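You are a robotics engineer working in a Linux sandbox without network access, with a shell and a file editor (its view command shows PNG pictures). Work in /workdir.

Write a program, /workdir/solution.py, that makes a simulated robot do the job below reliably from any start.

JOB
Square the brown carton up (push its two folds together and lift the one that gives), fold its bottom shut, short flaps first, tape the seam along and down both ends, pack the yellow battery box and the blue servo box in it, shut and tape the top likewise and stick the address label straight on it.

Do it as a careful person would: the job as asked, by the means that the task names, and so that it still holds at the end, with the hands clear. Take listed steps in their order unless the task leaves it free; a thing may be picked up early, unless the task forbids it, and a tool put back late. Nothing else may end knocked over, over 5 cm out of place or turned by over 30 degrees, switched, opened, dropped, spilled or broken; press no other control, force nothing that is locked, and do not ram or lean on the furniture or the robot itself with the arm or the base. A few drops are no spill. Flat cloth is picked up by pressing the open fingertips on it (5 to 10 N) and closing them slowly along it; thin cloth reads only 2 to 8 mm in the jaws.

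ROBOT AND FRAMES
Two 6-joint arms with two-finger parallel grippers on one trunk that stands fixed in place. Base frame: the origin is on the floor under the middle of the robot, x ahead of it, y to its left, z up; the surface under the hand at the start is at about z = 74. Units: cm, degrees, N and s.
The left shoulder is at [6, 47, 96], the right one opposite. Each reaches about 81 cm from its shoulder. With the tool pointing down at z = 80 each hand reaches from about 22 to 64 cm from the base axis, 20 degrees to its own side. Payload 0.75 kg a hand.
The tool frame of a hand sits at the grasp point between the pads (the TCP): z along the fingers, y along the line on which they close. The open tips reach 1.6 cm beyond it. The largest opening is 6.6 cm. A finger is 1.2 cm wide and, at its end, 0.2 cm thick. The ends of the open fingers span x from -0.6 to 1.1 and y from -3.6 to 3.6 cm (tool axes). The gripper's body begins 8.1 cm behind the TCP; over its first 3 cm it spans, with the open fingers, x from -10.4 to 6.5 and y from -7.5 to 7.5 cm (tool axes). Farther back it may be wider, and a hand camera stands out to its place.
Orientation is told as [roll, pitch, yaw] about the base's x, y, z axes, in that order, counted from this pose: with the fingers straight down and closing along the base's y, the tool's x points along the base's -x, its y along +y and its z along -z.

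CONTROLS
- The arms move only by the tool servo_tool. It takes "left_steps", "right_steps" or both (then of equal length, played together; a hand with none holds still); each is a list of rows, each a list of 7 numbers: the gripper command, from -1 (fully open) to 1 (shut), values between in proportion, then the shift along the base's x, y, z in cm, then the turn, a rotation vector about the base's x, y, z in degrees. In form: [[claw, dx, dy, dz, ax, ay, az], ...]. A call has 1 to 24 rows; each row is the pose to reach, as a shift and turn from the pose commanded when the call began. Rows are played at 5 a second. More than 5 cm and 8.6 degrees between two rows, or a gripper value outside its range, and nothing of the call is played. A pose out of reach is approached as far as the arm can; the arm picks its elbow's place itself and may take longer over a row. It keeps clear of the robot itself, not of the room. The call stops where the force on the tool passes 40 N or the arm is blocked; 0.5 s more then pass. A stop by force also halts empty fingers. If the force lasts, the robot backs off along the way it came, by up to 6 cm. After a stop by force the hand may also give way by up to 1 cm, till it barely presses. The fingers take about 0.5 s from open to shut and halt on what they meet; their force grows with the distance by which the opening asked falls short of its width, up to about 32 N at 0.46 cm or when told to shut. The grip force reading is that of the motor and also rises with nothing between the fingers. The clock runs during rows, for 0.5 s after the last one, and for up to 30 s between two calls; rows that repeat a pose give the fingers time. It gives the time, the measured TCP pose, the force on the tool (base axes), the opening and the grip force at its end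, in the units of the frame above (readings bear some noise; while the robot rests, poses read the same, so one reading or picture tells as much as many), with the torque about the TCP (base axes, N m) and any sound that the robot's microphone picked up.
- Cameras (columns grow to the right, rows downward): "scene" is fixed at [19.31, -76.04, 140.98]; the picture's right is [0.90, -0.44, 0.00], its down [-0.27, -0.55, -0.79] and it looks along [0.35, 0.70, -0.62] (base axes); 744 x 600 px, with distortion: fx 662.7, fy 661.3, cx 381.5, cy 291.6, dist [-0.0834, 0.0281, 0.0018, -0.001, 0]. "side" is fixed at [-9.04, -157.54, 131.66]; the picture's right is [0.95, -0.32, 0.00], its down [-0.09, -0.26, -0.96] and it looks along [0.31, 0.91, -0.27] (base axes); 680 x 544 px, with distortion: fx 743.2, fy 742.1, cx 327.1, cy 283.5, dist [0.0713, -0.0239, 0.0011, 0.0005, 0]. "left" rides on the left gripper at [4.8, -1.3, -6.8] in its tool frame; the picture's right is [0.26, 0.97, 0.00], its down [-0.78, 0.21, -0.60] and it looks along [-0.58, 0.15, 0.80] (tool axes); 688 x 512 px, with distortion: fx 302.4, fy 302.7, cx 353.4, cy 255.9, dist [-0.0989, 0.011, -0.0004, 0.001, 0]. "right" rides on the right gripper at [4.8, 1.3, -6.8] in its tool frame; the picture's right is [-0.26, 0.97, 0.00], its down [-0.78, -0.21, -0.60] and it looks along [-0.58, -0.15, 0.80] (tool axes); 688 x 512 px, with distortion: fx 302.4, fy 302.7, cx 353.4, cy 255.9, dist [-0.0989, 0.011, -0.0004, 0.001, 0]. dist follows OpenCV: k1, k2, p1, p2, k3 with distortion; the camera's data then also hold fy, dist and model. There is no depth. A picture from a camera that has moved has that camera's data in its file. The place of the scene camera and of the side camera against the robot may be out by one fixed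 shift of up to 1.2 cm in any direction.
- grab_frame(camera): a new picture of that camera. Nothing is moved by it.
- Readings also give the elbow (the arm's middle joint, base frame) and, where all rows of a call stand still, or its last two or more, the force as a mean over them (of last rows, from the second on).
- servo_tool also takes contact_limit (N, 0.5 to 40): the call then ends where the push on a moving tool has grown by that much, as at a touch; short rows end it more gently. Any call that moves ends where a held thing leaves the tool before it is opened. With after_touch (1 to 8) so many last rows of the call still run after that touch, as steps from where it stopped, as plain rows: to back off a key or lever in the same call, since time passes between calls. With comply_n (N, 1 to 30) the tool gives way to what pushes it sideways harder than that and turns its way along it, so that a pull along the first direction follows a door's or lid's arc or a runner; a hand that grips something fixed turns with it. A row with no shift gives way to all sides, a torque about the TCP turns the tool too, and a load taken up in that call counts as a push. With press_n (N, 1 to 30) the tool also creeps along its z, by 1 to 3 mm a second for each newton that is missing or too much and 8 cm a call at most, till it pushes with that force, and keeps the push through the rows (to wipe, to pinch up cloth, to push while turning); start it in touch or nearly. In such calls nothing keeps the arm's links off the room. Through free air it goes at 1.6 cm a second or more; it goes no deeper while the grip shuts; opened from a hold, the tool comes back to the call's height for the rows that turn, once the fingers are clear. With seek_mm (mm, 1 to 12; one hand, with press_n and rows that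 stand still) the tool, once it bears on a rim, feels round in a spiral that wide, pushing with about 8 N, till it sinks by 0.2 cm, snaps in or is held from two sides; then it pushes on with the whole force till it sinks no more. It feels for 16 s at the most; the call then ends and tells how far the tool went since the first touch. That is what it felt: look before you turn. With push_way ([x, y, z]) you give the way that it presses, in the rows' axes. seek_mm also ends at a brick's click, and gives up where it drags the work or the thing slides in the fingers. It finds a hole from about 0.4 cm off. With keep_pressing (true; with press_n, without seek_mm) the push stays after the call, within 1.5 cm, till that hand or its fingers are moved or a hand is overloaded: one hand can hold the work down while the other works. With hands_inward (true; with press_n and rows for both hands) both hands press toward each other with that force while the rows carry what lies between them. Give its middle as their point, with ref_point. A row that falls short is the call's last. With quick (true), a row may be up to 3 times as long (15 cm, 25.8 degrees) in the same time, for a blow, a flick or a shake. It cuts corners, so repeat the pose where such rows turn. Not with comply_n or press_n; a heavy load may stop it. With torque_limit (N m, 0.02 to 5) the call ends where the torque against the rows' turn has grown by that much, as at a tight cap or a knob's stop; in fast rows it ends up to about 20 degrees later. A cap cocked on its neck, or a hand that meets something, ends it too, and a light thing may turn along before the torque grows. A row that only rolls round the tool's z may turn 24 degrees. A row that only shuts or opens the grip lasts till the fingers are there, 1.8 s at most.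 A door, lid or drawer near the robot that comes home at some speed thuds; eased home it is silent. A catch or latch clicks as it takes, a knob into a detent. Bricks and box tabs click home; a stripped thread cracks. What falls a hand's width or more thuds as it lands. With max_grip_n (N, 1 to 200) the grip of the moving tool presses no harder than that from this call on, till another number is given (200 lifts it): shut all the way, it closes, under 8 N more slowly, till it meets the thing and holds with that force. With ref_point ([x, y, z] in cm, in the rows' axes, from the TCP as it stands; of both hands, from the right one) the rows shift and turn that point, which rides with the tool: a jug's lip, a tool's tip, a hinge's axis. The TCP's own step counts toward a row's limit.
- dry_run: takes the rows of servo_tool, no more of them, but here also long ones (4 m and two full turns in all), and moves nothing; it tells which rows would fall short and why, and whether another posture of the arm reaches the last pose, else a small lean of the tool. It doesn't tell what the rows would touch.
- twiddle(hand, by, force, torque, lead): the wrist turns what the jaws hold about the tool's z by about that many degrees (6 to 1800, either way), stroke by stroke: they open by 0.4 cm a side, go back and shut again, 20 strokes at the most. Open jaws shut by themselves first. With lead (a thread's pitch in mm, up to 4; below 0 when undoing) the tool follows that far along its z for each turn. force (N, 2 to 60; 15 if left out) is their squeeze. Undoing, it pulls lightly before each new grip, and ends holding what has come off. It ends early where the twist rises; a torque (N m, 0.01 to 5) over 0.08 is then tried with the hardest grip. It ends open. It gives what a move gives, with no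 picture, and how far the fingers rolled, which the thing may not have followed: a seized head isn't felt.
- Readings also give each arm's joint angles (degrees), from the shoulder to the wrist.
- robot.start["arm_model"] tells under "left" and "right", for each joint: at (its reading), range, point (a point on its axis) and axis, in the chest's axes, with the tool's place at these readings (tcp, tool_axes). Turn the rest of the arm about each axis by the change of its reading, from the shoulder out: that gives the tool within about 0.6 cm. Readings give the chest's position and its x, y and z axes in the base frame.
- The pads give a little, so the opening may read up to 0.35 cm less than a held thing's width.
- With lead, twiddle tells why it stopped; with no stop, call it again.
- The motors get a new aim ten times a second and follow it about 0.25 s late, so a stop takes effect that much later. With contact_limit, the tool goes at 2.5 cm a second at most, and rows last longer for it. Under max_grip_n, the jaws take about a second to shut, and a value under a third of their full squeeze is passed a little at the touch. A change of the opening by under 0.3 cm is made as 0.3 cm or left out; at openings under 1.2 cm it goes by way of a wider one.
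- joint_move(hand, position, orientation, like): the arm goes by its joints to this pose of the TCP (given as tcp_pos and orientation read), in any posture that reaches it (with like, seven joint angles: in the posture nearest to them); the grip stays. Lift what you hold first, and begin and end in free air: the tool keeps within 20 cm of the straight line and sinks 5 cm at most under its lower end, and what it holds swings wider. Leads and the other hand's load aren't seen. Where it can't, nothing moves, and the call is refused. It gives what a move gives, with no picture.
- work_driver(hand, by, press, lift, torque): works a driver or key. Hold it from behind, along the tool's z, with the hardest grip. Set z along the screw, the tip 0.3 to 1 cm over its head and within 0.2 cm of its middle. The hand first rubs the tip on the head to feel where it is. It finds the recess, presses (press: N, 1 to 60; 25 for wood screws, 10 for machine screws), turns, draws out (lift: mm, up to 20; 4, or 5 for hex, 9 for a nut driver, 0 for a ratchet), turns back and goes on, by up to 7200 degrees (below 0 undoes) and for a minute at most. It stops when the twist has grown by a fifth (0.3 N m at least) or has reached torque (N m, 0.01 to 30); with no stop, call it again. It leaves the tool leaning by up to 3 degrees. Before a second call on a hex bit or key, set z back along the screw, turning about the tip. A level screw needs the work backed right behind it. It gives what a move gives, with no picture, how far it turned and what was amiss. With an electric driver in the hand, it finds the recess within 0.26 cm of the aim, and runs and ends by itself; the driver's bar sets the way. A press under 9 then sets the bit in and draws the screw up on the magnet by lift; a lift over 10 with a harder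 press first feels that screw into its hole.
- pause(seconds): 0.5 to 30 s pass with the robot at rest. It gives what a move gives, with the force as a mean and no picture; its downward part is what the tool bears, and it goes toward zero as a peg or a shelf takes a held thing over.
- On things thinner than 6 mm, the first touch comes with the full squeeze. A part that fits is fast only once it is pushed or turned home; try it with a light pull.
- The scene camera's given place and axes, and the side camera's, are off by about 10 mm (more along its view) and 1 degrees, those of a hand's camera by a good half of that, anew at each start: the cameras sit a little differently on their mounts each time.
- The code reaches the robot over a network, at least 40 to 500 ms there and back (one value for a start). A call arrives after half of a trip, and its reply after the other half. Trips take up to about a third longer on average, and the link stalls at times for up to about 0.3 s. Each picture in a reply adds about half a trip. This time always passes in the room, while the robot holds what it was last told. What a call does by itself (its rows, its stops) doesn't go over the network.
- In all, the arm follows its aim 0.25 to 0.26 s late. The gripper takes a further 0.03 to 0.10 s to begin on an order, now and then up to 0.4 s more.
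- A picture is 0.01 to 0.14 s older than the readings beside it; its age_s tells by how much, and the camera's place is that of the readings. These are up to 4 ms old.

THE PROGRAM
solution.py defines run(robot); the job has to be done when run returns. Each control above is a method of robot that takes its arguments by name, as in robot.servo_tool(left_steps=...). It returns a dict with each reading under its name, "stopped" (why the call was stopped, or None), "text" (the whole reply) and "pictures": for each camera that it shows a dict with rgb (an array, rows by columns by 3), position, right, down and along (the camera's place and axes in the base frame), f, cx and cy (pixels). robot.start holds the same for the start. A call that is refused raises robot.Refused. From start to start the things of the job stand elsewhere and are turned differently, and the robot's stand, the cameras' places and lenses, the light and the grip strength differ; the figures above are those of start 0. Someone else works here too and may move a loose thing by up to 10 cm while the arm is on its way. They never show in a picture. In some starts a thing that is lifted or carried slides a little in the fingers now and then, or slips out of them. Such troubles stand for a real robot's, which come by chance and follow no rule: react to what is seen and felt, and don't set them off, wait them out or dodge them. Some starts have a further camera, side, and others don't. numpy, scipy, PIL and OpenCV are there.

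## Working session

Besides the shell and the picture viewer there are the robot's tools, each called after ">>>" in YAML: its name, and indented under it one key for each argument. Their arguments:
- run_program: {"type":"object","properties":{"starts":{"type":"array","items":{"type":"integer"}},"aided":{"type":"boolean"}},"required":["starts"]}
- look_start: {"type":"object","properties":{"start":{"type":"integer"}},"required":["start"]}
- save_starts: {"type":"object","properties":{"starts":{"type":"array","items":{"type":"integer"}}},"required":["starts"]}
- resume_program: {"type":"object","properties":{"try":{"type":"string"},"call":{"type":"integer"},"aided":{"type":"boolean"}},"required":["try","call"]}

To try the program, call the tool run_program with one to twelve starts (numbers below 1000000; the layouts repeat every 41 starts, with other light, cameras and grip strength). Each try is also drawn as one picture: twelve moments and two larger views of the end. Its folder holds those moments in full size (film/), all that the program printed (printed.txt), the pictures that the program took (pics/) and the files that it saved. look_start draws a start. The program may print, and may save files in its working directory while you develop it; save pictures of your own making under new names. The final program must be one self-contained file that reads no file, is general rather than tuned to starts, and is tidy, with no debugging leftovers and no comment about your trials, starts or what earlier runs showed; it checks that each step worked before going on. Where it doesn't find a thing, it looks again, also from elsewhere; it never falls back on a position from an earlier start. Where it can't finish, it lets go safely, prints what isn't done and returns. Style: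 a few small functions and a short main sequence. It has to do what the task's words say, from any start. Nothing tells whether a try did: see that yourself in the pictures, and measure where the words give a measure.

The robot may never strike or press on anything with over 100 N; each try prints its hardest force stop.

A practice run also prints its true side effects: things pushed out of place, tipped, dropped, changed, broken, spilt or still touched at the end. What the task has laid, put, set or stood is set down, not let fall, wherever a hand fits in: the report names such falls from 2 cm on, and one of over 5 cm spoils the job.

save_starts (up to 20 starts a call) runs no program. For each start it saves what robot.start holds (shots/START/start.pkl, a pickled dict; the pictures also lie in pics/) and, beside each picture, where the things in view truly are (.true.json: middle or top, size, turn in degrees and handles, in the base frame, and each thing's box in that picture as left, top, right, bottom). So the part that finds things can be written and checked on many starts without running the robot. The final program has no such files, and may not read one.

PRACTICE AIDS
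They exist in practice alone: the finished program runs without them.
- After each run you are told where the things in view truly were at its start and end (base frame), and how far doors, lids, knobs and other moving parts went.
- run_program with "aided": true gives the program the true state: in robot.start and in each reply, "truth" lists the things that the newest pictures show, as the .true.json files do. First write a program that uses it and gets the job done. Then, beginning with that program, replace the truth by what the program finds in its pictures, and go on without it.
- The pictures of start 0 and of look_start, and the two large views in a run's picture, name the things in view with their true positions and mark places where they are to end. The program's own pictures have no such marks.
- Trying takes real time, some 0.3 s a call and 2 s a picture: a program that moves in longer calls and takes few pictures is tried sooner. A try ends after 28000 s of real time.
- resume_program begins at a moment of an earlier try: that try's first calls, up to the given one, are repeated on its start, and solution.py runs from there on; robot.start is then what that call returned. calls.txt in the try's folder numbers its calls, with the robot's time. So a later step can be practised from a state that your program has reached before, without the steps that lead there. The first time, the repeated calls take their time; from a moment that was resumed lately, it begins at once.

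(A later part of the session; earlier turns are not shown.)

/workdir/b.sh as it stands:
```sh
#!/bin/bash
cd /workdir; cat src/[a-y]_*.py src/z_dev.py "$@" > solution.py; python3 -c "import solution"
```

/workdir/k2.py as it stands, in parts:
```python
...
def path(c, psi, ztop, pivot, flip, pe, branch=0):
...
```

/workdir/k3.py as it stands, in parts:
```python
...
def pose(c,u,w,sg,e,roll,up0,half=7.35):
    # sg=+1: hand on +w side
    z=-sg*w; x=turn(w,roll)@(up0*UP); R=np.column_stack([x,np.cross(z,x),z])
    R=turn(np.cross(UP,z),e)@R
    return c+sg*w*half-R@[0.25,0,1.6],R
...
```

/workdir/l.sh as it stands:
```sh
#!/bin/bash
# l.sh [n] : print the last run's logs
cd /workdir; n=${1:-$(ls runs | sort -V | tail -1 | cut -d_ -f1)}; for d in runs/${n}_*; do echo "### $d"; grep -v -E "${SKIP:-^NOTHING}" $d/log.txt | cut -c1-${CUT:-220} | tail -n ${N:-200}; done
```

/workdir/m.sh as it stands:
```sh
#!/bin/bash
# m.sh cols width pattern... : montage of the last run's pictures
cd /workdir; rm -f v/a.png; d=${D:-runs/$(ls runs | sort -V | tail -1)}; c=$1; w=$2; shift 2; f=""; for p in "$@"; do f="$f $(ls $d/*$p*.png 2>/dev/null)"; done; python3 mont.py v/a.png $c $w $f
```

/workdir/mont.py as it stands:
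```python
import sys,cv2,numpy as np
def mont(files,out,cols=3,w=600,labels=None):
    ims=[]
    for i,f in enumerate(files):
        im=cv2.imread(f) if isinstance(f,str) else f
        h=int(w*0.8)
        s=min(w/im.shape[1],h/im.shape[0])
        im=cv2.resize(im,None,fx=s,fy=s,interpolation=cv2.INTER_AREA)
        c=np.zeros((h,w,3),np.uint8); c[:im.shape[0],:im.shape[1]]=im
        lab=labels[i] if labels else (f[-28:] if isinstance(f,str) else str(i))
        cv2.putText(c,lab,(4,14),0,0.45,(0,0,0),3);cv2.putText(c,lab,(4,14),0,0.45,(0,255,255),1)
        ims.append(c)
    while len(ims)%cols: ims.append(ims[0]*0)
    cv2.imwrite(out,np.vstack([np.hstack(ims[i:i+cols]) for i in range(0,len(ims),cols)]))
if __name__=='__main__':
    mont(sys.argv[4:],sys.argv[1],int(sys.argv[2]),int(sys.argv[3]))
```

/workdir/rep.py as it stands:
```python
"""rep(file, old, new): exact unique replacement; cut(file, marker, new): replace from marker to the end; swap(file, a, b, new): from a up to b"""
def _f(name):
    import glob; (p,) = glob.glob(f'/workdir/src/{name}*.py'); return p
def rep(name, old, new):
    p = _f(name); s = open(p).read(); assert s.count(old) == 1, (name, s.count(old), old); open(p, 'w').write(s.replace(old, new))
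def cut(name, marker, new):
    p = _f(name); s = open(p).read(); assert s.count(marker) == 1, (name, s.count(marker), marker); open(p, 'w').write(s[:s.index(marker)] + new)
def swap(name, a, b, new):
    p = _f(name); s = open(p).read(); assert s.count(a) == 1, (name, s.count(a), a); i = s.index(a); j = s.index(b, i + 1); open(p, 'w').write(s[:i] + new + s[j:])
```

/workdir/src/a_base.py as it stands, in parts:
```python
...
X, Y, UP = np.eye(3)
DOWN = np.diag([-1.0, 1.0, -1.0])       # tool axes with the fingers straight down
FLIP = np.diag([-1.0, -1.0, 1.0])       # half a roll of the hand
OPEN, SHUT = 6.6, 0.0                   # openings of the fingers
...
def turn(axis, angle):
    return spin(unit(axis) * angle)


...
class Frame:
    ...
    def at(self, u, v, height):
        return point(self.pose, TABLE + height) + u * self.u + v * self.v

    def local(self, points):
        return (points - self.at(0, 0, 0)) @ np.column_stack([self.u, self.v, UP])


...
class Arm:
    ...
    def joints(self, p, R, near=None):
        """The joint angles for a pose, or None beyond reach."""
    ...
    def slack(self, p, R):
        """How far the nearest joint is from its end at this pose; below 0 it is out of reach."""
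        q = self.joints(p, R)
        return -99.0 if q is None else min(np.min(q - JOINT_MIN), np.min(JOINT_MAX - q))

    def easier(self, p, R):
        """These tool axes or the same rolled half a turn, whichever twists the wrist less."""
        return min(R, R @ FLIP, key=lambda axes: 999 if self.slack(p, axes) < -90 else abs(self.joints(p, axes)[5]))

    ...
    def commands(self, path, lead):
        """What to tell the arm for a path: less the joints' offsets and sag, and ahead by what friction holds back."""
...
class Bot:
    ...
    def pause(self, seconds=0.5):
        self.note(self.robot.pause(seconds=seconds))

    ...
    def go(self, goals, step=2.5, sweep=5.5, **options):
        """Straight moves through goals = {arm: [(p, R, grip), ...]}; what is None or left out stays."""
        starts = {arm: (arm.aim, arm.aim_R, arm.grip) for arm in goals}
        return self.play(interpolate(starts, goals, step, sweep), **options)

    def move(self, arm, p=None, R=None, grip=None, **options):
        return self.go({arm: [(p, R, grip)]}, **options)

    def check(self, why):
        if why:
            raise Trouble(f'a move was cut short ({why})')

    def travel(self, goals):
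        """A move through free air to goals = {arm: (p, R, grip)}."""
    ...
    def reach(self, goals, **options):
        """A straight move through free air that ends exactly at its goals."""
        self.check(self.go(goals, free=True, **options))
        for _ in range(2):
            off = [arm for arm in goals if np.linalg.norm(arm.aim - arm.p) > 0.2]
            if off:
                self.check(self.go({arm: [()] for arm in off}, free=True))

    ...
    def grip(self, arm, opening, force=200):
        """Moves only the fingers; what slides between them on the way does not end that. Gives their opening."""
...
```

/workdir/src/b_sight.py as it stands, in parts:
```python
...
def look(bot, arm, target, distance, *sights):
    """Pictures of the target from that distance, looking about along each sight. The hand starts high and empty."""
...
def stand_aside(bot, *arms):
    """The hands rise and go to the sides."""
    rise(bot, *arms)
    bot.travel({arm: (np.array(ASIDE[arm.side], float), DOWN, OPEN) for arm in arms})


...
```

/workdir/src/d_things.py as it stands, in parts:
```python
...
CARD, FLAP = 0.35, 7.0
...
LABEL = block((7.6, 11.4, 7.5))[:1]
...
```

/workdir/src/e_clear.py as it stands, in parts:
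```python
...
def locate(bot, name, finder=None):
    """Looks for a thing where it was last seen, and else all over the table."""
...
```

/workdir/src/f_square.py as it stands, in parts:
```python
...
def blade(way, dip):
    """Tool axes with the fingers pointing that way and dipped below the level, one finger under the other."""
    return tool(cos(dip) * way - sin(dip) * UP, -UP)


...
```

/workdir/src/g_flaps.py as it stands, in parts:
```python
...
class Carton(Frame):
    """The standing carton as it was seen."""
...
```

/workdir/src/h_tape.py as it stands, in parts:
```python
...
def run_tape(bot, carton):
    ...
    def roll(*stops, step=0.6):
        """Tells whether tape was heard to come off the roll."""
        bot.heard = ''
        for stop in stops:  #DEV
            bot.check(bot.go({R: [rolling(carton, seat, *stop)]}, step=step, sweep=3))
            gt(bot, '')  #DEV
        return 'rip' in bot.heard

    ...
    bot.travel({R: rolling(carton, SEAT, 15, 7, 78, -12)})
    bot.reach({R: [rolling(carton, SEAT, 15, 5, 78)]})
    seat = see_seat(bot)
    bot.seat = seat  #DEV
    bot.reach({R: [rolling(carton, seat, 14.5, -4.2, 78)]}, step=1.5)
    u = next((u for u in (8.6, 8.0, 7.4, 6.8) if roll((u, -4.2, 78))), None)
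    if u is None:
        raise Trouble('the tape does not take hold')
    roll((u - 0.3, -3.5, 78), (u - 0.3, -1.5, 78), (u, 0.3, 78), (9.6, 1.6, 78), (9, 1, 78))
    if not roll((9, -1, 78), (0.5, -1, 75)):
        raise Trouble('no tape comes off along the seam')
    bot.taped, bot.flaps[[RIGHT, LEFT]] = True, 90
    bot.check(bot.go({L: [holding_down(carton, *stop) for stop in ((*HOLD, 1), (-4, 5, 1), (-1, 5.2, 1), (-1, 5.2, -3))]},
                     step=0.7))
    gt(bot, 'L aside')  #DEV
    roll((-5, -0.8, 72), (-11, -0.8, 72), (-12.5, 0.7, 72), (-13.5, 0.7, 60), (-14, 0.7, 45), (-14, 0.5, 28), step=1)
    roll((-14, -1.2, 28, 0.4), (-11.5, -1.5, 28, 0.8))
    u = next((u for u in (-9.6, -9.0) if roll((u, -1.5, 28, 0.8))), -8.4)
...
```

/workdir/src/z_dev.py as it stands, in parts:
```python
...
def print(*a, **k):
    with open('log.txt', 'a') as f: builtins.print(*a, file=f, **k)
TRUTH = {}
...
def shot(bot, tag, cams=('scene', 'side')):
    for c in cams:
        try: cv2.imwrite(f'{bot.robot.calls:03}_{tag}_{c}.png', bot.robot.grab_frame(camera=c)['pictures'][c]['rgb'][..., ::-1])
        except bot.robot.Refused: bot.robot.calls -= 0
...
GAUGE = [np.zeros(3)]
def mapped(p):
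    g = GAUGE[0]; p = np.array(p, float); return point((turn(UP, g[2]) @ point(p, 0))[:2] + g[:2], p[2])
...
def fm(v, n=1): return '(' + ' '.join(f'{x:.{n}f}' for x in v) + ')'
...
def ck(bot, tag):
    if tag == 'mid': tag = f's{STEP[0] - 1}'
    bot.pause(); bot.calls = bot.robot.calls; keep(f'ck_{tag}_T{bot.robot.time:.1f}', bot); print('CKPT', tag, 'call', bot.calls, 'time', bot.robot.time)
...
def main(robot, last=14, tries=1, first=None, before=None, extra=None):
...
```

```bash
cd /workdir && ./l.sh | cut -c1-130 | sed 's/ hand([^)]*)//; s/ q([^)]*)//'; ./m.sh 2 688 leg
```

```text
### runs/108_start38
from /workdir/runs/104_start38/02_ck_s10_T1676.8.pk 1676.8 0.0
== 11 shutting and taping the top (t=0)
   standing [ 36.92 -12.22 -19.69  92.67  89.67  95.    89.74 100.  ] 1.08
[827] seen L(-3.7 -1.9 9.5) lag(-0.8 0.8 -3.2) F(-1 1 17) btf=89 ftf=90 ltf=94 rtf=99 C(35.0 -19.0 78.7) 160 t90
CKPT s10 call 828 time 1697.7
   fits [ 45.66 -58.63   0.13] 1.05 [ 33.47 -52.57 -89.96] 0.53
   seen gun [ 45.66 -58.63   0.13] err [-0.03 -0.19] -0.3 z 76.9
   fits [ 45.65 -58.71   0.35] 0.92
   seat [44.26 -8.68 -0.02  0.4   0.39] 1.01
    ![847]  heard: rip
[848]  aim(8.6 -0.0 -4.2) true(11.9 -0.2 -4.0) rot(-1 -0 6) F(10 9 -6) w 2.2 C(0.2 0.1) 0 90 89 
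[850]  aim(8.3 0.0 -3.5) true(11.8 -0.2 -3.3) rot(-0 -0 5) F(6 3 -9) w 2.2 C(0.2 0.1) 0 90 89 90
    ![851]  heard: rip
[852]  aim(8.3 0.0 -1.5) true(11.9 -0.2 -1.3) rot(-1 0 6) F(7 2 -10) w 2.2 C(0.2 0.1) 0 90 89 90
[854]  aim(8.6 -0.0 0.3) true(11.0 0.1 0.5) rot(1 0 5) F(2 2 -8) w 2.2 C(0.2 0.1) 0 90 89 90 90
[856]  aim(9.6 0.0 1.6) true(11.6 0.2 1.8) rot(1 -0 6) F(-5 -6 -6) w 2.2 C(0.2 0.1) 0 90 89 90 90
[858]  aim(9.0 0.0 1.0) true(10.7 0.3 0.9) rot(-0 0 5) F(6 8 -2) w 2.2 C(0.2 0.1) 0 90 89 90 90
    ![859]  heard: rip
[860]  aim(9.0 0.0 -1.0) true(11.7 0.4 -0.3) rot(-1 -0 5) F(2 0 2) w 2.2 C(0.2 0.1) 0 90 89 90 90
    ![861]  heard: rip, rip, rip
[862]  aim(0.5 -0.0 -1.0) true(3.3 0.4 0.8) rot(-2 -1 6) F(4 6 4) w 2.2 C(0.2 0.1) 0 90 90 90 90
[865] L aside aim(0.5 -0.0 -1.0) true(3.2 0.4 0.8) rot(-2 -1 5) F(2 5 2) w 2.2 C(0.2 0.1) 0 90 90 9
    ![866]  heard: rip
[867]  aim(-5.0 -0.0 -0.8) true(-2.0 0.3 0.9) rot(-2 -1 6) F(2 7 1) w 2.2 C(0.2 0.1) 0 90 90 90 90
    ![868]  heard: rip
[869]  aim(-11.0 -0.0 -0.8) true(-8.3 0.4 0.9) rot(-1 -1 5) F(2 -6 0) w 2.2 C(0.2 0.1) 0 90 90 90 
[871]  aim(-12.5 -0.0 0.7) true(-11.7 0.3 0.9) rot(1 -0 2) F(0 1 -8) w 2.15 C(0.2 0.1) 0 90 90 90
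[873]  aim(-13.5 -0.0 0.7) true(-13.1 0.4 0.8) rot(2 0 1) F(4 -6 -5) w 2.15 C(0.2 0.1) 0 90 90 90
[875]  aim(-14.0 -0.0 0.7) true(-13.5 0.3 0.7) rot(2 0 1) F(6 -5 -3) w 2.15 C(0.2 0.1) 0 90 90 9
[877]  aim(-14.0 -0.0 0.5) true(-13.6 0.2 0.2) rot(2 -0 0) F(6 -5 -2) w 2.15 C(0.2 0.1) 0 90 90 9
[879]  aim(-14.0 0.4 -1.2) true(-13.5 0.7 -1.5) rot(2 -0 -0) F(3 -6 -2) w 2.15 C(0.2 0.1) 0 90 9
[881]  aim(-11.5 0.8 -1.5) true(-11.5 0.5 -2.5) rot(3 -2 -1) F(-6 6 -10) w 2.15 C(0.2 0.1) 0 90 
    ![882]  heard: rip
[883]  aim(-9.6 0.8 -1.5) true(-11.5 -0.5 -3.7) rot(8 -7 -6) F(-9 6 -9) w 2.2 C(0.2 0.1) 0 90 90 
[885]  aim(-9.6 0.8 -2.0) true(-11.6 -0.4 -4.3) rot(9 -7 -6) F(-5 0 0) w 2.2 C(0.2 0.1) 0 90 90 9
    ![886]  heard: rip
[887]  aim(-9.6 0.8 -4.4) true(-11.5 -0.6 -6.5) rot(8 -7 -6) F(-5 -0 -1) w 2.2 C(0.2 0.1) 0 90 90
[889]  aim(-14.0 -0.0 -4.4) true(-14.5 -1.0 -5.7) rot(9 -6 -5) F(6 -5 0) w 2.17 C(0.2 0.1) 0 90 
[891]  aim(-17.5 -0.0 -1.0) true(-18.4 -0.0 -2.5) rot(8 -2 -5) F(-1 1 -10) w 2.17 C(0.2 0.1) 0 9
    ![892]  heard: snap
[893]  aim(-17.5 -0.0 5.0) true(-19.0 0.1 4.1) rot(7 -2 -5) F(-2 1 -8) w 2.17 C(0.2 0.1) 0 90 90 
[895]  aim(-5.0 -20.0 8.0) true(-6.6 -19.9 8.2) rot(7 -2 -5) F(0 3 -7) w 2.17 C(0.2 0.1) 0 90 90
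   standing [ 36.95 -12.27 -19.69  92.65  90.    95.    90.   100.  ] 0.92
[918] seen btf=90 ftf=90 ltf=93 rtf=99 C(35.0 -19.0 78.7) 160 t90
   tape 1 [0.72 0.71 0.7  0.7  0.67 0.65 0.63 0.62 0.6  0.57 0.54 0.5  0.73 0.73 0.7  0.7  0.7  0.7  0.7  0.7  0.66 0.66]
   tape -1 [0.78 0.79 0.79 0.79 0.78 0.78 0.77 0.77 0.77 0.76 0.75 0.75 0.88 0.88 0.87 0.86 0.88 0.88 0.88 0.88 0.87 0.87]
CKPT s11 call 928 time 1888.8
END
```

```bash
cd /workdir
cat > /tmp/p7.py <<'EOF'
import sys; sys.path.insert(0, '/workdir')
from rep import *
rep('h_', "(9.6, 1.6, 78), (9, 1, 78))\n    if not roll((9, -1, 78), (0.5, -1, 75)):", "(9.4, 1.6, 78), (8.4, 1.2, 78))\n    if not roll((8.4, -1, 78), (0.5, -1, 75)):")
open('/workdir/src/z_dev.py', 'a').write('''def lt(bot, tag, cams=('scene',)):
    shot(bot, tag, cams); t = TRUTH['address label']; L = bot.L
    print(f'[{bot.robot.calls}] {tag} L{fm(L.p)} lag{fm(L.aim - L.p)} F{fm(L.force, 0)} w {L.width} q{fm(L.q, 0)} label{fm(mapped(t["centre"]))} {t["yaw"] + GAUGE[0][2]:.1f} t{t.get("tilt")} age {bot.robot.calls - t["call"]}', {k: v for k, v in t.items() if k not in ('centre', 'yaw', 'tilt', 'call', 'name', 'box')})
''')
EOF
python3 /tmp/p7.py; cat > e.py <<'EOF'
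def run(robot):
    def extra(bot):
        L = bot.L
        stand_aside(bot, bot.R)
        label = locate(bot, 'label')
        R = blade(label.v, 15)
        print([ (L.joints(label.at(0, -4, 7.5), r), L.slack(label.at(0, -4, 7.5), r)) for r in (R, R @ FLIP)])
        R = L.easier(label.at(0, -4, 7.5), R)
        bot.travel({L: (label.at(0, -11, 16), R, 3)})
        bot.reach({L: [(label.at(0, -8, 7.6),)]}); lt(bot, 'ready', ('scene', 'side', 'left'))
        ck(bot, 's11')
        bot.reach({L: [(label.at(0, -3.9, 7.4),)]}, step=0.6); lt(bot, 'in', ('scene', 'side', 'left'))
        bot.grip(L, SHUT); lt(bot, 'shut', ('scene', 'side', 'left'))
        for v, z in ((-4.5, 7.8), (-6, 8.5), (-8, 9.5), (-11, 11), (-14, 14), (-17, 18)):
            bot.check(bot.move(L, label.at(0, v, z), step=0.5)); lt(bot, f'v{v}', ('scene', 'side', 'left'))
        ck(bot, 's11')
    main(robot, first=99, extra=extra)
EOF
./b.sh e.py
```

```text
(no output)
```

>>> resume_program:
  try: "108_start38"
  call: 928
  aided: true

```text
start 38: the program ran to its end; ended at 1957 s after 52 calls; force stops 0; side effects: parcel label is still touched; picture: runs/109_start38/film.png
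truly, at the start (base frame, cm): brown carton middle [39.0, 0.8, 74.2], turned -100.0 degrees; yellow battery box middle [49.6, 15.2, 75.7], turned -89.0 degrees; brown carton inside top [35.1, 1.5, 81.3], turned -100.0 degrees; blue servo box middle [59.3, -1.3, 75.4], turned 58.0 degrees; address label middle [58.0, 18.0, 81.5], turned -90.0 degrees; brown carton back wall middle [36.6, -13.0, 75.1], turned to 178.0 degrees (shut 90.0, open 0.0); brown carton back bottom flap middle [28.6, -11.6, 75.1], turned to 0.0 degrees (shut 90.0, open 0.0); brown carton right wall middle [36.0, -16.0, 74.4], turned to 2.0 degrees (shut 90.0, open 0.0); brown carton right bottom flap middle [28.4, -14.6, 74.4], turned to -0.0 degrees (shut 90.0, open 0.0); brown carton back top flap middle [44.6, -14.4, 75.1], turned to 0.0 degrees (shut 90.0, open 0.0); brown carton right top flap middle [43.7, -17.3, 74.4], turned to -0.0 degrees (shut 90.0, open 0.0); brown carton front bottom flap middle [31.0, 2.2, 74.2], turned to 0.0 degrees (shut 90.0, open 0.0); brown carton left wall middle [39.5, 3.7, 74.8], turned to 2.0 degrees (shut 90.0, open 0.0); brown carton left bottom flap middle [31.9, 5.1, 74.8], turned to 0.0 degrees (shut 90.0, open 0.0); brown carton front top flap middle [47.0, -0.6, 74.2], turned to 0.0 degrees (shut 90.0, open 0.0); brown carton left top flap middle [47.2, 2.4, 74.8], turned to 0.0 degrees (shut 90.0, open 0.0)
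truly, at the end (base frame, cm): brown carton middle [34.9, -19.2, 78.7], turned 160.0 degrees; address label middle [44.2, 18.1, 89.8], turned -89.0 degrees; label feeder middle [60.6, 18.0, 77.7], turned -90.0 degrees; brown carton back wall middle [39.2, -5.5, 78.7], turned to 92.7 degrees (shut 90.0, open 0.0); brown carton back top flap middle [38.0, -8.9, 83.3], turned to 90.4 degrees (shut 90.0, open 0.0); brown carton right top flap middle [30.9, -10.0, 82.4], turned to 98.9 degrees (shut 90.0, open 0.0); brown carton right wall middle [27.5, -8.9, 78.7], turned to 87.3 degrees (shut 90.0, open 0.0); brown carton back bottom flap middle [38.0, -8.9, 74.2], turned to 90.0 degrees (shut 90.0, open 0.0); red tape gun middle [45.8, -59.1, 76.9], turned 1.0 degrees; brown carton left top flap middle [43.2, -14.8, 82.7], turned to 93.1 degrees (shut 90.0, open 0.0); brown carton front top flap middle [36.1, -15.9, 83.3], turned to 90.3 degrees (shut 90.0, open 0.0); brown carton left wall middle [46.6, -15.8, 78.7], turned to 87.3 degrees (shut 90.0, open 0.0); brown carton front bottom flap middle [36.1, -15.9, 74.2], turned to 90.0 degrees (shut 90.0, open 0.0)
truly, parts that move: brown carton back wall turns from 90 (shut) to 0 (open) degrees: 178 at the start, 92.7 to 178 on the way, 92.7 at the end; brown carton back bottom flap turns from 90 (shut) to 0 (open) degrees: 0 at the start, 0 to 90 on the way, 90 at the end; brown carton right wall turns from 90 (shut) to 0 (open) degrees: 2 at the start, 2 to 87.3 on the way, 87.3 at the end; brown carton right bottom flap turns from 90 (shut) to 0 (open) degrees: -0 at the start, -0 to -0 on the way, -0 at the end; brown carton back top flap turns from 90 (shut) to 0 (open) degrees: 0 at the start, 0 to 90.4 on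 the way, 90.4 at the end; brown carton right top flap turns from 90 (shut) to 0 (open) degrees: -0 at the start, -0 to 99 on the way, 98.9 at the end; brown carton front bottom flap turns from 90 (shut) to 0 (open) degrees: 0 at the start, 0 to 90 on the way, 90 at the end; brown carton left wall turns from 90 (shut) to 0 (open) degrees: 2 at the start, 2 to 87.3 on the way, 87.3 at the end
```

```bash
cd /workdir && ./l.sh | cut -c1-260; ls runs/109*/ | grep png
```

```text
### runs/109_start38
from /workdir/runs/108_start38/07_ck_s11_T1888.8.pk 1888.8 0.0
   fits [ 57.85  18.21 -89.62] 1.25
   seen label [ 57.85  18.21 -89.62] err [ 0.02 -0.14] -0.0 z 81.5
[(array([  47.02,   44.12,  107.14, -122.27,   57.23, -114.89]), np.float64(25.88192040425986)), (array([  47.02,   44.12,  107.14, -122.27,   57.23,   65.11]), np.float64(25.88192040425986))]
[945] ready L(50.0 18.1 81.7) lag(-0.1 0.1 -0.1) F(2 -2 2) w 2.99 q(52 42 113 -121 60 66) label(57.8 18.3 81.5) -89.6 t0 age 0 {'size': [7.6, 11.4, 0.0], 'foot_top_z': [81.4, 81.6]}
CKPT s11 call 946 time 1935.0
[951] in L(54.0 18.1 81.4) lag(-0.0 0.0 0.0) F(-4 4 2) w 2.99 q(47 44 107 -124 56 62) label(57.8 18.3 81.5) -89.6 t0 age 0 {'size': [7.6, 11.4, 0.0], 'foot_top_z': [81.4, 81.6]}
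[955] shut L(54.1 18.1 82.1) lag(-0.2 0.1 -0.7) F(-11 7 12) w 0.0 q(48 44 107 -124 57 62) label(57.9 18.3 81.9) -88.6 t0 age 0 {'size': [7.6, 11.4, 0.0], 'foot_top_z': [81.5, 82.4]}
[959] v-4.5 L(53.6 18.2 82.2) lag(-0.3 -0.0 -0.4) F(8 -5 -3) w 0.0 q(48 44 108 -123 57 63) label(57.2 18.5 82.4) -88.6 t15 age 0 {'size': [7.6, 11.4, 0.0], 'foot_top_z': [81.5, 83.2]}
[963] v-6 L(52.1 18.2 82.5) lag(-0.2 -0.0 0.0) F(11 -6 -7) w 0.0 q(50 42 110 -122 58 63) label(55.6 18.4 82.1) -88.6 t2 age 0 {'size': [7.6, 11.4, 0.0], 'foot_top_z': [81.5, 82.7]}
[967] v-8 L(49.9 18.1 83.3) lag(-0.0 0.1 0.2) F(4 -6 -7) w 0.0 q(52 39 114 -120 59 63) label(53.6 18.4 82.6) -88.6 t11 age 0 {'size': [7.6, 11.4, 0.0], 'foot_top_z': [81.5, 83.7]}
[971] v-11 L(46.8 18.1 84.8) lag(0.0 0.0 0.2) F(5 -4 -7) w 0.0 q(56 35 119 -116 61 63) label(50.4 18.4 83.4) -88.6 t21 age 0 {'size': [7.6, 11.4, 0.0], 'foot_top_z': [81.5, 85.2]}
[975] v-14 L(43.9 18.1 87.9) lag(-0.0 0.0 0.1) F(4 -6 -5) w 0.0 q(60 28 124 -111 62 60) label(47.0 18.4 85.7) -88.6 t31 age 0 {'size': [7.6, 11.4, 0.0], 'foot_top_z': [83.1, 88.3]}
[979] v-17 L(40.8 18.1 92.0) lag(0.0 0.0 0.0) F(3 -6 -5) w 0.0 q(65 20 127 -104 62 54) label(44.0 18.3 89.8) -88.6 t31 age 0 {'size': [7.6, 11.4, 0.0], 'foot_top_z': [87.1, 92.4]}
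CKPT s11 call 980 time 1957.3
END
942_ready_scene.png
943_ready_side.png
944_ready_left.png
948_in_scene.png
949_in_side.png
950_in_left.png
952_shut_scene.png
953_shut_side.png
954_shut_left.png
956_v-4.5_scene.png
957_v-4.5_side.png
958_v-4.5_left.png
960_v-6_scene.png
961_v-6_side.png
962_v-6_left.png
964_v-8_scene.png
965_v-8_side.png
966_v-8_left.png
968_v-11_scene.png
969_v-11_side.png
970_v-11_left.png
972_v-14_scene.png
973_v-14_side.png
974_v-14_left.png
976_v-17_scene.png
977_v-17_side.png
978_v-17_left.png
film.png
```

```bash
cd /workdir && python3 - <<'EOF'
import cv2, numpy as np, glob
d='/workdir/runs/109_start38/'
rows=[]
for t in ('in','shut','v-8','v-17'):
    a=cv2.imread(glob.glob(d+f'*_{t}_side.png')[0])[170:400,230:500]; b=cv2.imread(glob.glob(d+f'*_{t}_left.png')[0])
    rows.append(np.vstack([cv2.resize(a,(400,340),interpolation=cv2.INTER_CUBIC), cv2.resize(b,(400,298))]))
cv2.imwrite('/workdir/v/a.png', np.hstack(rows))
EOF
```

```text
(no output)
```

View /workdir/v/a.png

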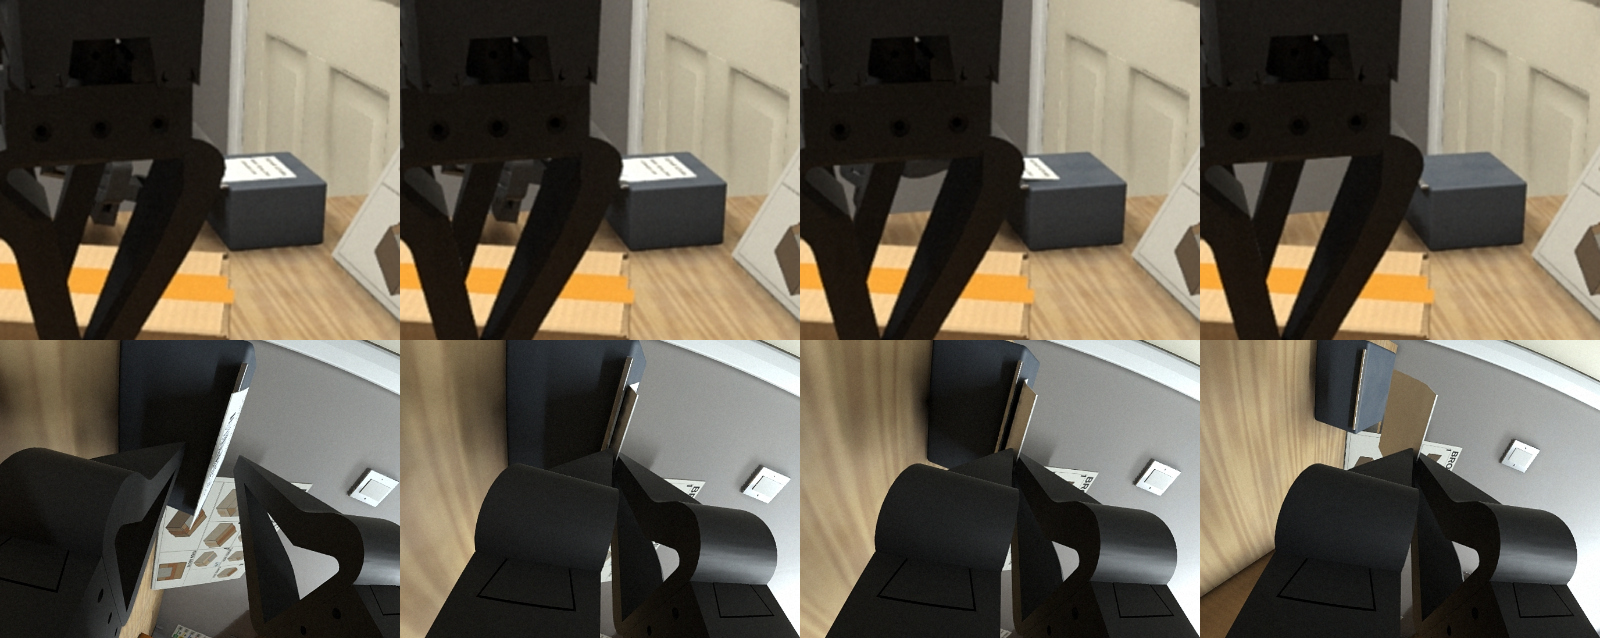

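```bash
cd /workdir
cat > e.py <<'EOF'
def run(robot):
    def extra(bot):
        L, Rt = bot.arms
        c = bot.carton = Carton(np.r_[bot.places['carton'], 92.6, bot.flaps], bot.rim); top = c.rim + CARD
        def show(tag, cams=('scene', 'side')):
            lt(bot, tag, cams); t = TRUTH['address label']; print('     on carton', fm(c.local(mapped(t['centre'])) - top * UP, 2), 'L', fm(c.local(L.p) - top * UP, 2), 'R', fm(c.local(Rt.p) - top * UP, 2), fm(Rt.force, 0))
        R = L.easier(c.at(-4, 0, top), blade(c.u, 15))
        bot.check(bot.go({L: [(L.aim + 2 * UP,), (c.at(-2.5, 0, top + 9), R)]}, free=True, step=1.5)); L.busy = True
        bot.reach({L: [(c.at(-2.5, 0, top + 6),)]}); show('over')
        look(bot, Rt, c.at(2, 0, top + 4), 22, 0.3 * c.v - 0.3 * c.u - UP); show('look', ('scene', 'side', 'right'))
        ck(bot, 's11')
        bot.travel({Rt: (c.at(4, -6, top + 10), turn(UP, c.pose[2]) @ DOWN, 4)})
        for z in (4.9, 4, 3, 2, 1.2, 0.7):
            bot.check(bot.move(L, c.at(5.7 - np.sqrt(9.55 ** 2 - z ** 2), 0, top + z), step=0.4)); show(f'z{z}')
        bot.reach({Rt: [(c.at(3.8, 0, top + 5),), (c.at(3.8, 0, top + 1.2),)]})
        bot.check(bot.move(Rt, c.at(3.8, 0, top - 1), step=0.5)); show('pressed')
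        bot.check(bot.go({Rt: [(c.at(3.8, 0, top + 1.2),), (c.at(0.5, 0, top + 1.2),), (c.at(0.5, 0, top - 1),)]}, step=0.6)); show('pressed2')
        ck(bot, 's11')
        bot.check(bot.move(L, c.at(-3.85, 0, top + 1.1), grip=1.2)); bot.pause(); show('opened', ('scene', 'side', 'left'))
        for u in (-5, -6.5, -9):
            bot.check(bot.move(L, c.at(u, 0, top + 1.1), step=0.4)); show(f'back{u}', ('scene', 'side', 'left'))
        bot.check(bot.move(L, c.at(-10, 6, top + 10))); bot.check(bot.move(Rt, Rt.aim + 8 * UP)); show('free', ('scene', 'side', 'right'))
        ck(bot, 's11')
    main(robot, first=99, extra=extra)
EOF
./b.sh e.py
```

```text
(no output)
```

>>> resume_program:
  try: "109_start38"
  call: 980
  aided: true

```text
start 38: the program ran to its end; ended at 2010 s after 54 calls; force stops 0; side effects: parcel label is still touched; picture: runs/110_start38/film.png
truly, at the start (base frame, cm): brown carton middle [39.0, 0.8, 74.2], turned -100.0 degrees; yellow battery box middle [49.6, 15.2, 75.7], turned -89.0 degrees; brown carton inside top [35.1, 1.5, 81.3], turned -100.0 degrees; blue servo box middle [59.3, -1.3, 75.4], turned 58.0 degrees; address label middle [58.0, 18.0, 81.5], turned -90.0 degrees; brown carton back wall middle [36.6, -13.0, 75.1], turned to 178.0 degrees (shut 90.0, open 0.0); brown carton back bottom flap middle [28.6, -11.6, 75.1], turned to 0.0 degrees (shut 90.0, open 0.0); brown carton right wall middle [36.0, -16.0, 74.4], turned to 2.0 degrees (shut 90.0, open 0.0); brown carton right bottom flap middle [28.4, -14.6, 74.4], turned to -0.0 degrees (shut 90.0, open 0.0); brown carton back top flap middle [44.6, -14.4, 75.1], turned to 0.0 degrees (shut 90.0, open 0.0); brown carton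 right top flap middle [43.7, -17.3, 74.4], turned to -0.0 degrees (shut 90.0, open 0.0); brown carton front bottom flap middle [31.0, 2.2, 74.2], turned to 0.0 degrees (shut 90.0, open 0.0); brown carton left wall middle [39.5, 3.7, 74.8], turned to 2.0 degrees (shut 90.0, open 0.0); brown carton left bottom flap middle [31.9, 5.1, 74.8], turned to 0.0 degrees (shut 90.0, open 0.0); brown carton front top flap middle [47.0, -0.6, 74.2], turned to 0.0 degrees (shut 90.0, open 0.0); brown carton left top flap middle [47.2, 2.4, 74.8], turned to 0.0 degrees (shut 90.0, open 0.0)
truly, at the end (base frame, cm): brown carton middle [34.9, -19.2, 78.7], turned 160.0 degrees; address label middle [37.0, -11.9, 83.5], turned -108.0 degrees; brown carton right top flap middle [30.9, -10.0, 82.4], turned to 98.9 degrees (shut 90.0, open 0.0); brown carton back top flap middle [38.0, -8.9, 83.3], turned to 90.4 degrees (shut 90.0, open 0.0); brown carton front top flap middle [36.1, -15.9, 83.3], turned to 90.3 degrees (shut 90.0, open 0.0); brown carton left top flap middle [43.2, -14.8, 82.7], turned to 93.1 degrees (shut 90.0, open 0.0); brown carton right wall middle [27.5, -8.9, 78.7], turned to 87.3 degrees (shut 90.0, open 0.0); brown carton back wall middle [39.2, -5.5, 78.7], turned to 92.7 degrees (shut 90.0, open 0.0); brown carton back bottom flap middle [38.0, -8.9, 74.2], turned to 90.0 degrees (shut 90.0, open 0.0); brown carton front bottom flap middle [36.1, -15.9, 74.2], turned to 90.0 degrees (shut 90.0, open 0.0); brown carton left wall middle [46.6, -15.8, 78.7], turned to 87.3 degrees (shut 90.0, open 0.0); carton leaflet middle [75.7, -12.6, 87.3], turned -89.0 degrees; label feeder middle [60.6, 18.0, 77.7], turned -90.0 degrees
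truly, parts that move: brown carton back wall turns from 90 (shut) to 0 (open) degrees: 178 at the start, 92.7 to 178 on the way, 92.7 at the end; brown carton back bottom flap turns from 90 (shut) to 0 (open) degrees: 0 at the start, 0 to 90 on the way, 90 at the end; brown carton right wall turns from 90 (shut) to 0 (open) degrees: 2 at the start, 2 to 87.3 on the way, 87.3 at the end; brown carton right bottom flap turns from 90 (shut) to 0 (open) degrees: -0 at the start, -0 to -0 on the way, -0 at the end; brown carton back top flap turns from 90 (shut) to 0 (open) degrees: 0 at the start, 0 to 90.4 on the way, 90.4 at the end; brown carton right top flap turns from 90 (shut) to 0 (open) degrees: -0 at the start, -0 to 98.9 on the way, 98.9 at the end; brown carton front bottom flap turns from 90 (shut) to 0 (open) degrees: 0 at the start, 0 to 90 on the way, 90 at the end; brown carton left wall turns from 90 (shut) to 0 (open) degrees: 2 at the start, 2 to 87.3 on the way, 87.3 at the end
```

```bash
cd /workdir && ./l.sh | sed "s/ q([^)]*)//; s/'size': [^]]*\], //; s/age 0 //" | cut -c1-200; python3 - <<'EOF'
import cv2, numpy as np, glob
d=sorted(glob.glob('/workdir/runs/*'))[-1]+'/'
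ims=[]
for t in ('over','z3','z0.7','pressed2','opened','back-5','back-9','free'):
    f=glob.glob(d+f'*_{t}_side.png')
    if f: ims.append(cv2.resize(cv2.imread(f[0])[250:450,170:430],(390,300),interpolation=cv2.INTER_CUBIC))
while len(ims)<8: ims.append(0*ims[0])
cv2.imwrite('/workdir/v/a.png', np.vstack([np.hstack(ims[:4]),np.hstack(ims[4:])]))
EOF
```

```text
### runs/110_start38
from /workdir/runs/109_start38/02_ck_s11_T1957.3.pk 1957.3 0.0
[984] over L(34.6 -11.5 89.9) lag(0.0 0.1 -0.1) F(0 -2 3) w 0.0 label(37.8 -12.3 87.9) -108.6 t30 {'foot_top_z': [85.3, 90.5]}
     on carton (0.77 0.24 4.10) L (-2.52 -0.06 6.07) R (7.57 -43.23 18.47) (1 -1 0)
[991] look L(34.5 -11.4 89.5) lag(0.1 -0.1 0.3) F(-0 1 2) w 0.0 label(37.8 -12.2 87.5) -108.6 t30 {'foot_top_z': [84.9, 90.1]}
     on carton (0.73 0.33 3.70) L (-2.57 0.03 5.65) R (4.80 -2.93 15.76) (-6 -6 -3)
CKPT s11 call 992 time 1977.6
[997] z4.9 L(34.5 -11.4 88.5) lag(0.1 -0.1 0.2) F(-3 9 3) w 0.0 label(37.8 -12.2 86.6) -108.6 t31 {'foot_top_z': [84.0, 89.2]}
     on carton (0.73 0.33 2.80) L (-2.57 0.05 4.75) R (3.80 -6.20 9.97) (8 7 1)
[1000] z4 L(34.3 -11.1 87.7) lag(-0.2 -0.2 0.1) F(2 -1 2) w 0.0 label(37.5 -12.0 85.9) -108.6 t29 {'foot_top_z': [83.5, 88.4]}
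     on carton (0.47 0.45 2.10) L (-2.84 0.21 3.93) R (3.80 -6.21 9.99) (6 6 -0)
[1003] z3 L(33.9 -11.0 86.8) lag(-0.1 -0.1 0.0) F(1 -2 2) w 0.0 label(37.3 -11.9 85.4) -108.6 t23 {'foot_top_z': [83.4, 87.4]}
     on carton (0.25 0.48 1.60) L (-3.29 0.17 3.00) R (3.81 -6.24 10.01) (5 5 0)
[1006] z2 L(33.7 -10.9 85.8) lag(-0.1 -0.2 -0.0) F(2 -3 2) w 0.0 label(37.2 -11.9 84.9) -108.6 t16 {'foot_top_z': [83.4, 86.4]}
     on carton (0.16 0.44 1.10) L (-3.57 0.19 2.05) R (3.80 -6.25 10.03) (6 4 -1)
[1009] z1.2 L(33.5 -10.8 85.0) lag(-0.1 -0.2 0.0) F(0 2 3) w 0.0 label(37.1 -11.8 84.5) -108.6 t11 {'foot_top_z': [83.4, 85.6]}
     on carton (0.03 0.50 0.70) L (-3.75 0.22 1.17) R (3.81 -6.26 10.06) (6 4 -1)
[1012] z0.7 L(33.5 -10.7 84.4) lag(-0.1 -0.3 0.1) F(-1 9 3) w 0.0 label(37.1 -11.8 84.2) -108.6 t6 {'foot_top_z': [83.4, 85.0]}
     on carton (0.03 0.50 0.40) L (-3.81 0.28 0.56) R (3.81 -6.26 10.07) (5 4 -1)
[1016] pressed L(33.5 -10.7 84.4) lag(-0.2 -0.2 0.1) F(1 6 3) w 0.0 label(37.1 -11.8 84.3) -108.6 t9 {'foot_top_z': [83.4, 85.1]}
     on carton (0.03 0.50 0.50) L (-3.76 0.29 0.60) R (3.73 0.10 -0.19) (-3 -2 20)
[1019] pressed2 L(33.5 -10.7 84.3) lag(-0.2 -0.2 0.2) F(1 3 3) w 0.0 label(37.1 -11.8 84.2) -108.6 t3 {'foot_top_z': [83.4, 85.0]}
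     on carton (0.03 0.50 0.40) L (-3.76 0.29 0.46) R (0.40 0.10 -0.01) (-0 -1 23)
CKPT s11 call 1020 time 2002.8
[1025] opened L(33.5 -10.8 84.9) lag(-0.1 -0.2 -0.0) F(2 -11 -5) w 1.19 label(37.2 -11.8 84.4) -107.6 t0 {'foot_top_z': [83.4, 85.3]}
     on carton (0.12 0.54 0.60) L (-3.79 0.25 1.10) R (0.40 0.13 -0.19) (-1 -2 18)
[1029] back-5 L(32.4 -10.4 84.8) lag(-0.2 -0.1 0.1) F(2 -11 -6) w 1.19 label(37.1 -11.8 84.0) -107.6 t0 {'foot_top_z': [83.4, 84.6]}
     on carton (0.03 0.50 0.20) L (-4.90 0.19 1.00) R (0.40 0.13 -0.19) (-2 -2 19)
    ![1030]  left hand out of reach, approached as far as the arm can: row 4 (row 4: the arm would meet the robot's body; short by 0.4 cm and 0.0 degrees)
BUG Traceback (most recent call last):
  File "solution.py", line 1892, in main
    try: extra(bot)
         ~~~~~^^^^^
  File "solution.py", line 1936, in extra
    bot.check(bot.move(L, c.at(u, 0, top + 1.1), step=0.4)); show(f'back{u}', ('scene', 'side', 'left'))
    ~~~~~~~~~^^^^^^^^^^^^^^^^^^^^^^^^^^^^^^^^^^^^^^^^^^^^^^
  File "solution.py", line 295, in check
    raise Trouble(f'a move was cut short ({why})')
<run_path>.Trouble: a move was cut short (out of reach)

[1030]  L(-6.1 0.2 10.8) lag(0.0 0.0 0.0) F(4 -7 -4) R(0.4 0.1 9.6) lag(0.1 -0.1 -0.8) F(0 -2 19) btf=90 ftf=90 ltf=93 rtf=99 C(35.0 -19.0 78.7) 160 t90
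END
```

View /workdir/v/a.png

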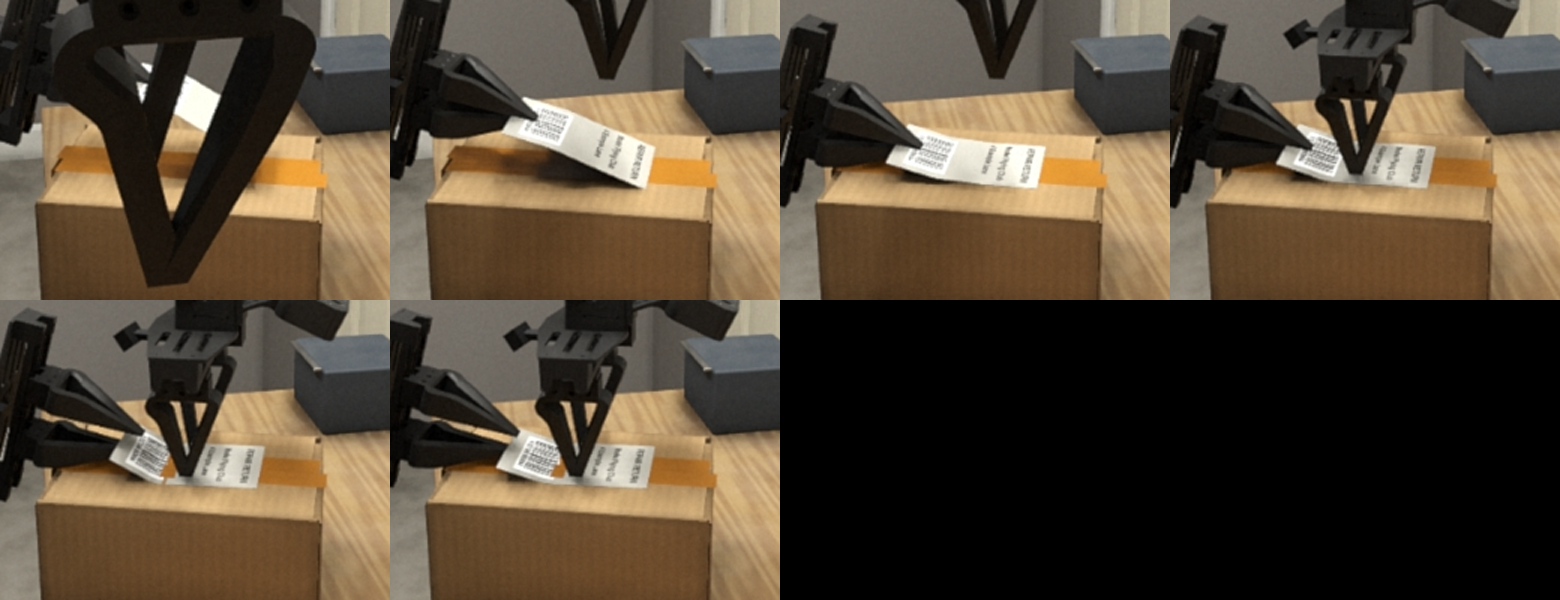

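```bash
cd /workdir && cat > e.py <<'EOF'
def run(robot):
    def extra(bot):
        L, Rt = bot.arms
        c = bot.carton; top = c.rim + CARD
        for yc in (0, -6):
          for dip in (15, 25, 35, 45):
            R = L.easier(c.at(-4, 0, top), blade(c.u, dip))
            told = L.told, L.told_R, L.last, L.lead
            rows = L.rows(L.commands([(c.at(u, 0, top + 1) + [0, yc, 0], R, 1) for u in range(-2, -14, -1)], False))
            L.told, L.told_R, L.last, L.lead = told
            print(yc, dip, L.joints(c.at(-4, 0, top + 1) + [0, yc, 0], R), bot.robot.r.dry_run(left_steps=rows)['text'][:260].replace('\n', ' '))
    main(robot, first=99, extra=extra)
EOF
./b.sh e.py
```

```text
(no output)
```

>>> resume_program:
  try: "110_start38"
  call: 992
  aided: true

```text
start 38: the program ran to its end; ended at 1979 s after 11 calls; force stops 0; side effects: parcel label is still touched; picture: runs/111_start38/film.png
truly, at the start (base frame, cm): brown carton middle [39.0, 0.8, 74.2], turned -100.0 degrees; yellow battery box middle [49.6, 15.2, 75.7], turned -89.0 degrees; brown carton inside top [35.1, 1.5, 81.3], turned -100.0 degrees; blue servo box middle [59.3, -1.3, 75.4], turned 58.0 degrees; address label middle [58.0, 18.0, 81.5], turned -90.0 degrees; brown carton back wall middle [36.6, -13.0, 75.1], turned to 178.0 degrees (shut 90.0, open 0.0); brown carton back bottom flap middle [28.6, -11.6, 75.1], turned to 0.0 degrees (shut 90.0, open 0.0); brown carton right wall middle [36.0, -16.0, 74.4], turned to 2.0 degrees (shut 90.0, open 0.0); brown carton right bottom flap middle [28.4, -14.6, 74.4], turned to -0.0 degrees (shut 90.0, open 0.0); brown carton back top flap middle [44.6, -14.4, 75.1], turned to 0.0 degrees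 (shut 90.0, open 0.0); brown carton right top flap middle [43.7, -17.3, 74.4], turned to -0.0 degrees (shut 90.0, open 0.0); brown carton front bottom flap middle [31.0, 2.2, 74.2], turned to 0.0 degrees (shut 90.0, open 0.0); brown carton left wall middle [39.5, 3.7, 74.8], turned to 2.0 degrees (shut 90.0, open 0.0); brown carton left bottom flap middle [31.9, 5.1, 74.8], turned to 0.0 degrees (shut 90.0, open 0.0); brown carton front top flap middle [47.0, -0.6, 74.2], turned to 0.0 degrees (shut 90.0, open 0.0); brown carton left top flap middle [47.2, 2.4, 74.8], turned to 0.0 degrees (shut 90.0, open 0.0)
truly, at the end (base frame, cm): brown carton middle [34.9, -19.2, 78.7], turned 160.0 degrees; address label middle [37.7, -12.4, 87.4], turned -109.0 degrees; brown carton right top flap middle [30.9, -10.0, 82.4], turned to 98.9 degrees (shut 90.0, open 0.0); brown carton back top flap middle [38.0, -8.9, 83.3], turned to 90.4 degrees (shut 90.0, open 0.0); brown carton front top flap middle [36.1, -15.9, 83.3], turned to 90.3 degrees (shut 90.0, open 0.0); brown carton right wall middle [27.5, -8.9, 78.7], turned to 87.3 degrees (shut 90.0, open 0.0); brown carton left top flap middle [43.2, -14.8, 82.7], turned to 93.1 degrees (shut 90.0, open 0.0); brown carton back wall middle [39.2, -5.5, 78.7], turned to 92.7 degrees (shut 90.0, open 0.0); brown carton back bottom flap middle [38.0, -8.9, 74.2], turned to 90.0 degrees (shut 90.0, open 0.0); brown carton front bottom flap middle [36.1, -15.9, 74.2], turned to 90.0 degrees (shut 90.0, open 0.0); brown carton left wall middle [46.6, -15.8, 78.7], turned to 87.3 degrees (shut 90.0, open 0.0); carton leaflet middle [75.7, -12.6, 87.3], turned -89.0 degrees; label feeder middle [60.6, 18.0, 77.7], turned -90.0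 degrees
truly, parts that move: brown carton back wall turns from 90 (shut) to 0 (open) degrees: 178 at the start, 92.7 to 178 on the way, 92.7 at the end; brown carton back bottom flap turns from 90 (shut) to 0 (open) degrees: 0 at the start, 0 to 90 on the way, 90 at the end; brown carton right wall turns from 90 (shut) to 0 (open) degrees: 2 at the start, 2 to 87.3 on the way, 87.3 at the end; brown carton right bottom flap turns from 90 (shut) to 0 (open) degrees: -0 at the start, -0 to -0 on the way, -0 at the end; brown carton back top flap turns from 90 (shut) to 0 (open) degrees: 0 at the start, 0 to 90.4 on the way, 90.4 at the end; brown carton right top flap turns from 90 (shut) to 0 (open) degrees: -0 at the start, -0 to 98.9 on the way, 98.9 at the end; brown carton front bottom flap turns from 90 (shut) to 0 (open) degrees: 0 at the start, 0 to 90 on the way, 90 at the end; brown carton left wall turns from 90 (shut) to 0 (open) degrees: 2 at the start, 2 to 87.3 on the way, 87.3 at the end
```

```bash
cd /workdir && CUT=330 ./l.sh
```

```text
### runs/111_start38
from /workdir/runs/110_start38/01_ck_s11_T1977.6.pk 1977.6 0.0
0 15 [ 81.57  54.01  73.87 -95.05  58.79  35.52] left hand would fall short: row 6, 7, 8, 9, 10, 11, 12 (row 6: the arm would meet the robot's body; short by 1.0 cm and 0.0 degrees; no clear posture reaches the last pose from here; it does with the tool turned by [12.0, 28.0, 1.0] degrees about the base axes
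0 25 [ 80.32  50.71  72.57 -82.11  52.88  23.98] left hand would fall short: row 5, 6, 7, 8, 9, 10, 11, 12 (row 5: the arm would meet the robot's body; short by 0.5 cm and 0.0 degrees; no clear posture reaches the last pose from here; it does with the tool turned by [6.0, 14.0, 1.0] degrees about the base ax
0 35 [ 78.55  48.88  69.06 -66.27  49.98   9.15] every row is in reach
0 45 [ 76.36  48.77  63.19 -49.18  51.33  -7.04] every row is in reach
-6 15 [ 82.45  66.68  46.95 -86.01  59.42  18.88] left hand would fall short: row 6, 7, 8, 9, 10, 11, 12 (row 6: the arm would meet the robot's body; short by 1.0 cm and 0.0 degrees; no clear posture reaches the last pose from here; it does with the tool turned by [12.0, 28.0, 1.0] degrees about the base axes
-6 25 [ 81.32  64.29  44.63 -71.93  57.02   7.11] left hand would fall short: row 5, 6, 7, 8, 9, 10, 11, 12 (row 5: the arm would meet the robot's body; short by 0.4 cm and 0.0 degrees; no clear posture reaches the last pose from here; it does with the tool turned by [6.0, 14.0, 1.0] degrees about the base ax
-6 35 [ 79.71  64.3   38.14 -56.37  58.45  -6.97] every row is in reach
BUG Traceback (most recent call last):
  File "solution.py", line 1892, in main
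    try: extra(bot)
         ~~~~~^^^^^
  File "solution.py", line 1924, in extra
    rows = L.rows(L.commands([(c.at(u, 0, top + 1) + [0, yc, 0], R, 1) for u in range(-2, -14, -1)], False))
                  ~~~~~~~~~~^^^^^^^^^^^^^^^^^^^^^^^^^^^^^^^^^^^^^^^^^^^^^^^^^^^^^^^^^^^^^^^^^^^^^^^^^^^^^^^
  File "solution.py", line 205, in commands
    raise Trouble(f'the {self.side} hand cannot reach {np.round(p)}')
<run_path>.Trouble: the left hand cannot reach [ 35. -18.  85.]

[992]  L(-2.6 0.1 15.4) lag(0.1 -0.1 0.4) F(-1 2 2) btf=90 ftf=90 ltf=93 rtf=99 C(35.0 -19.0 78.7) 160 t90
END
```

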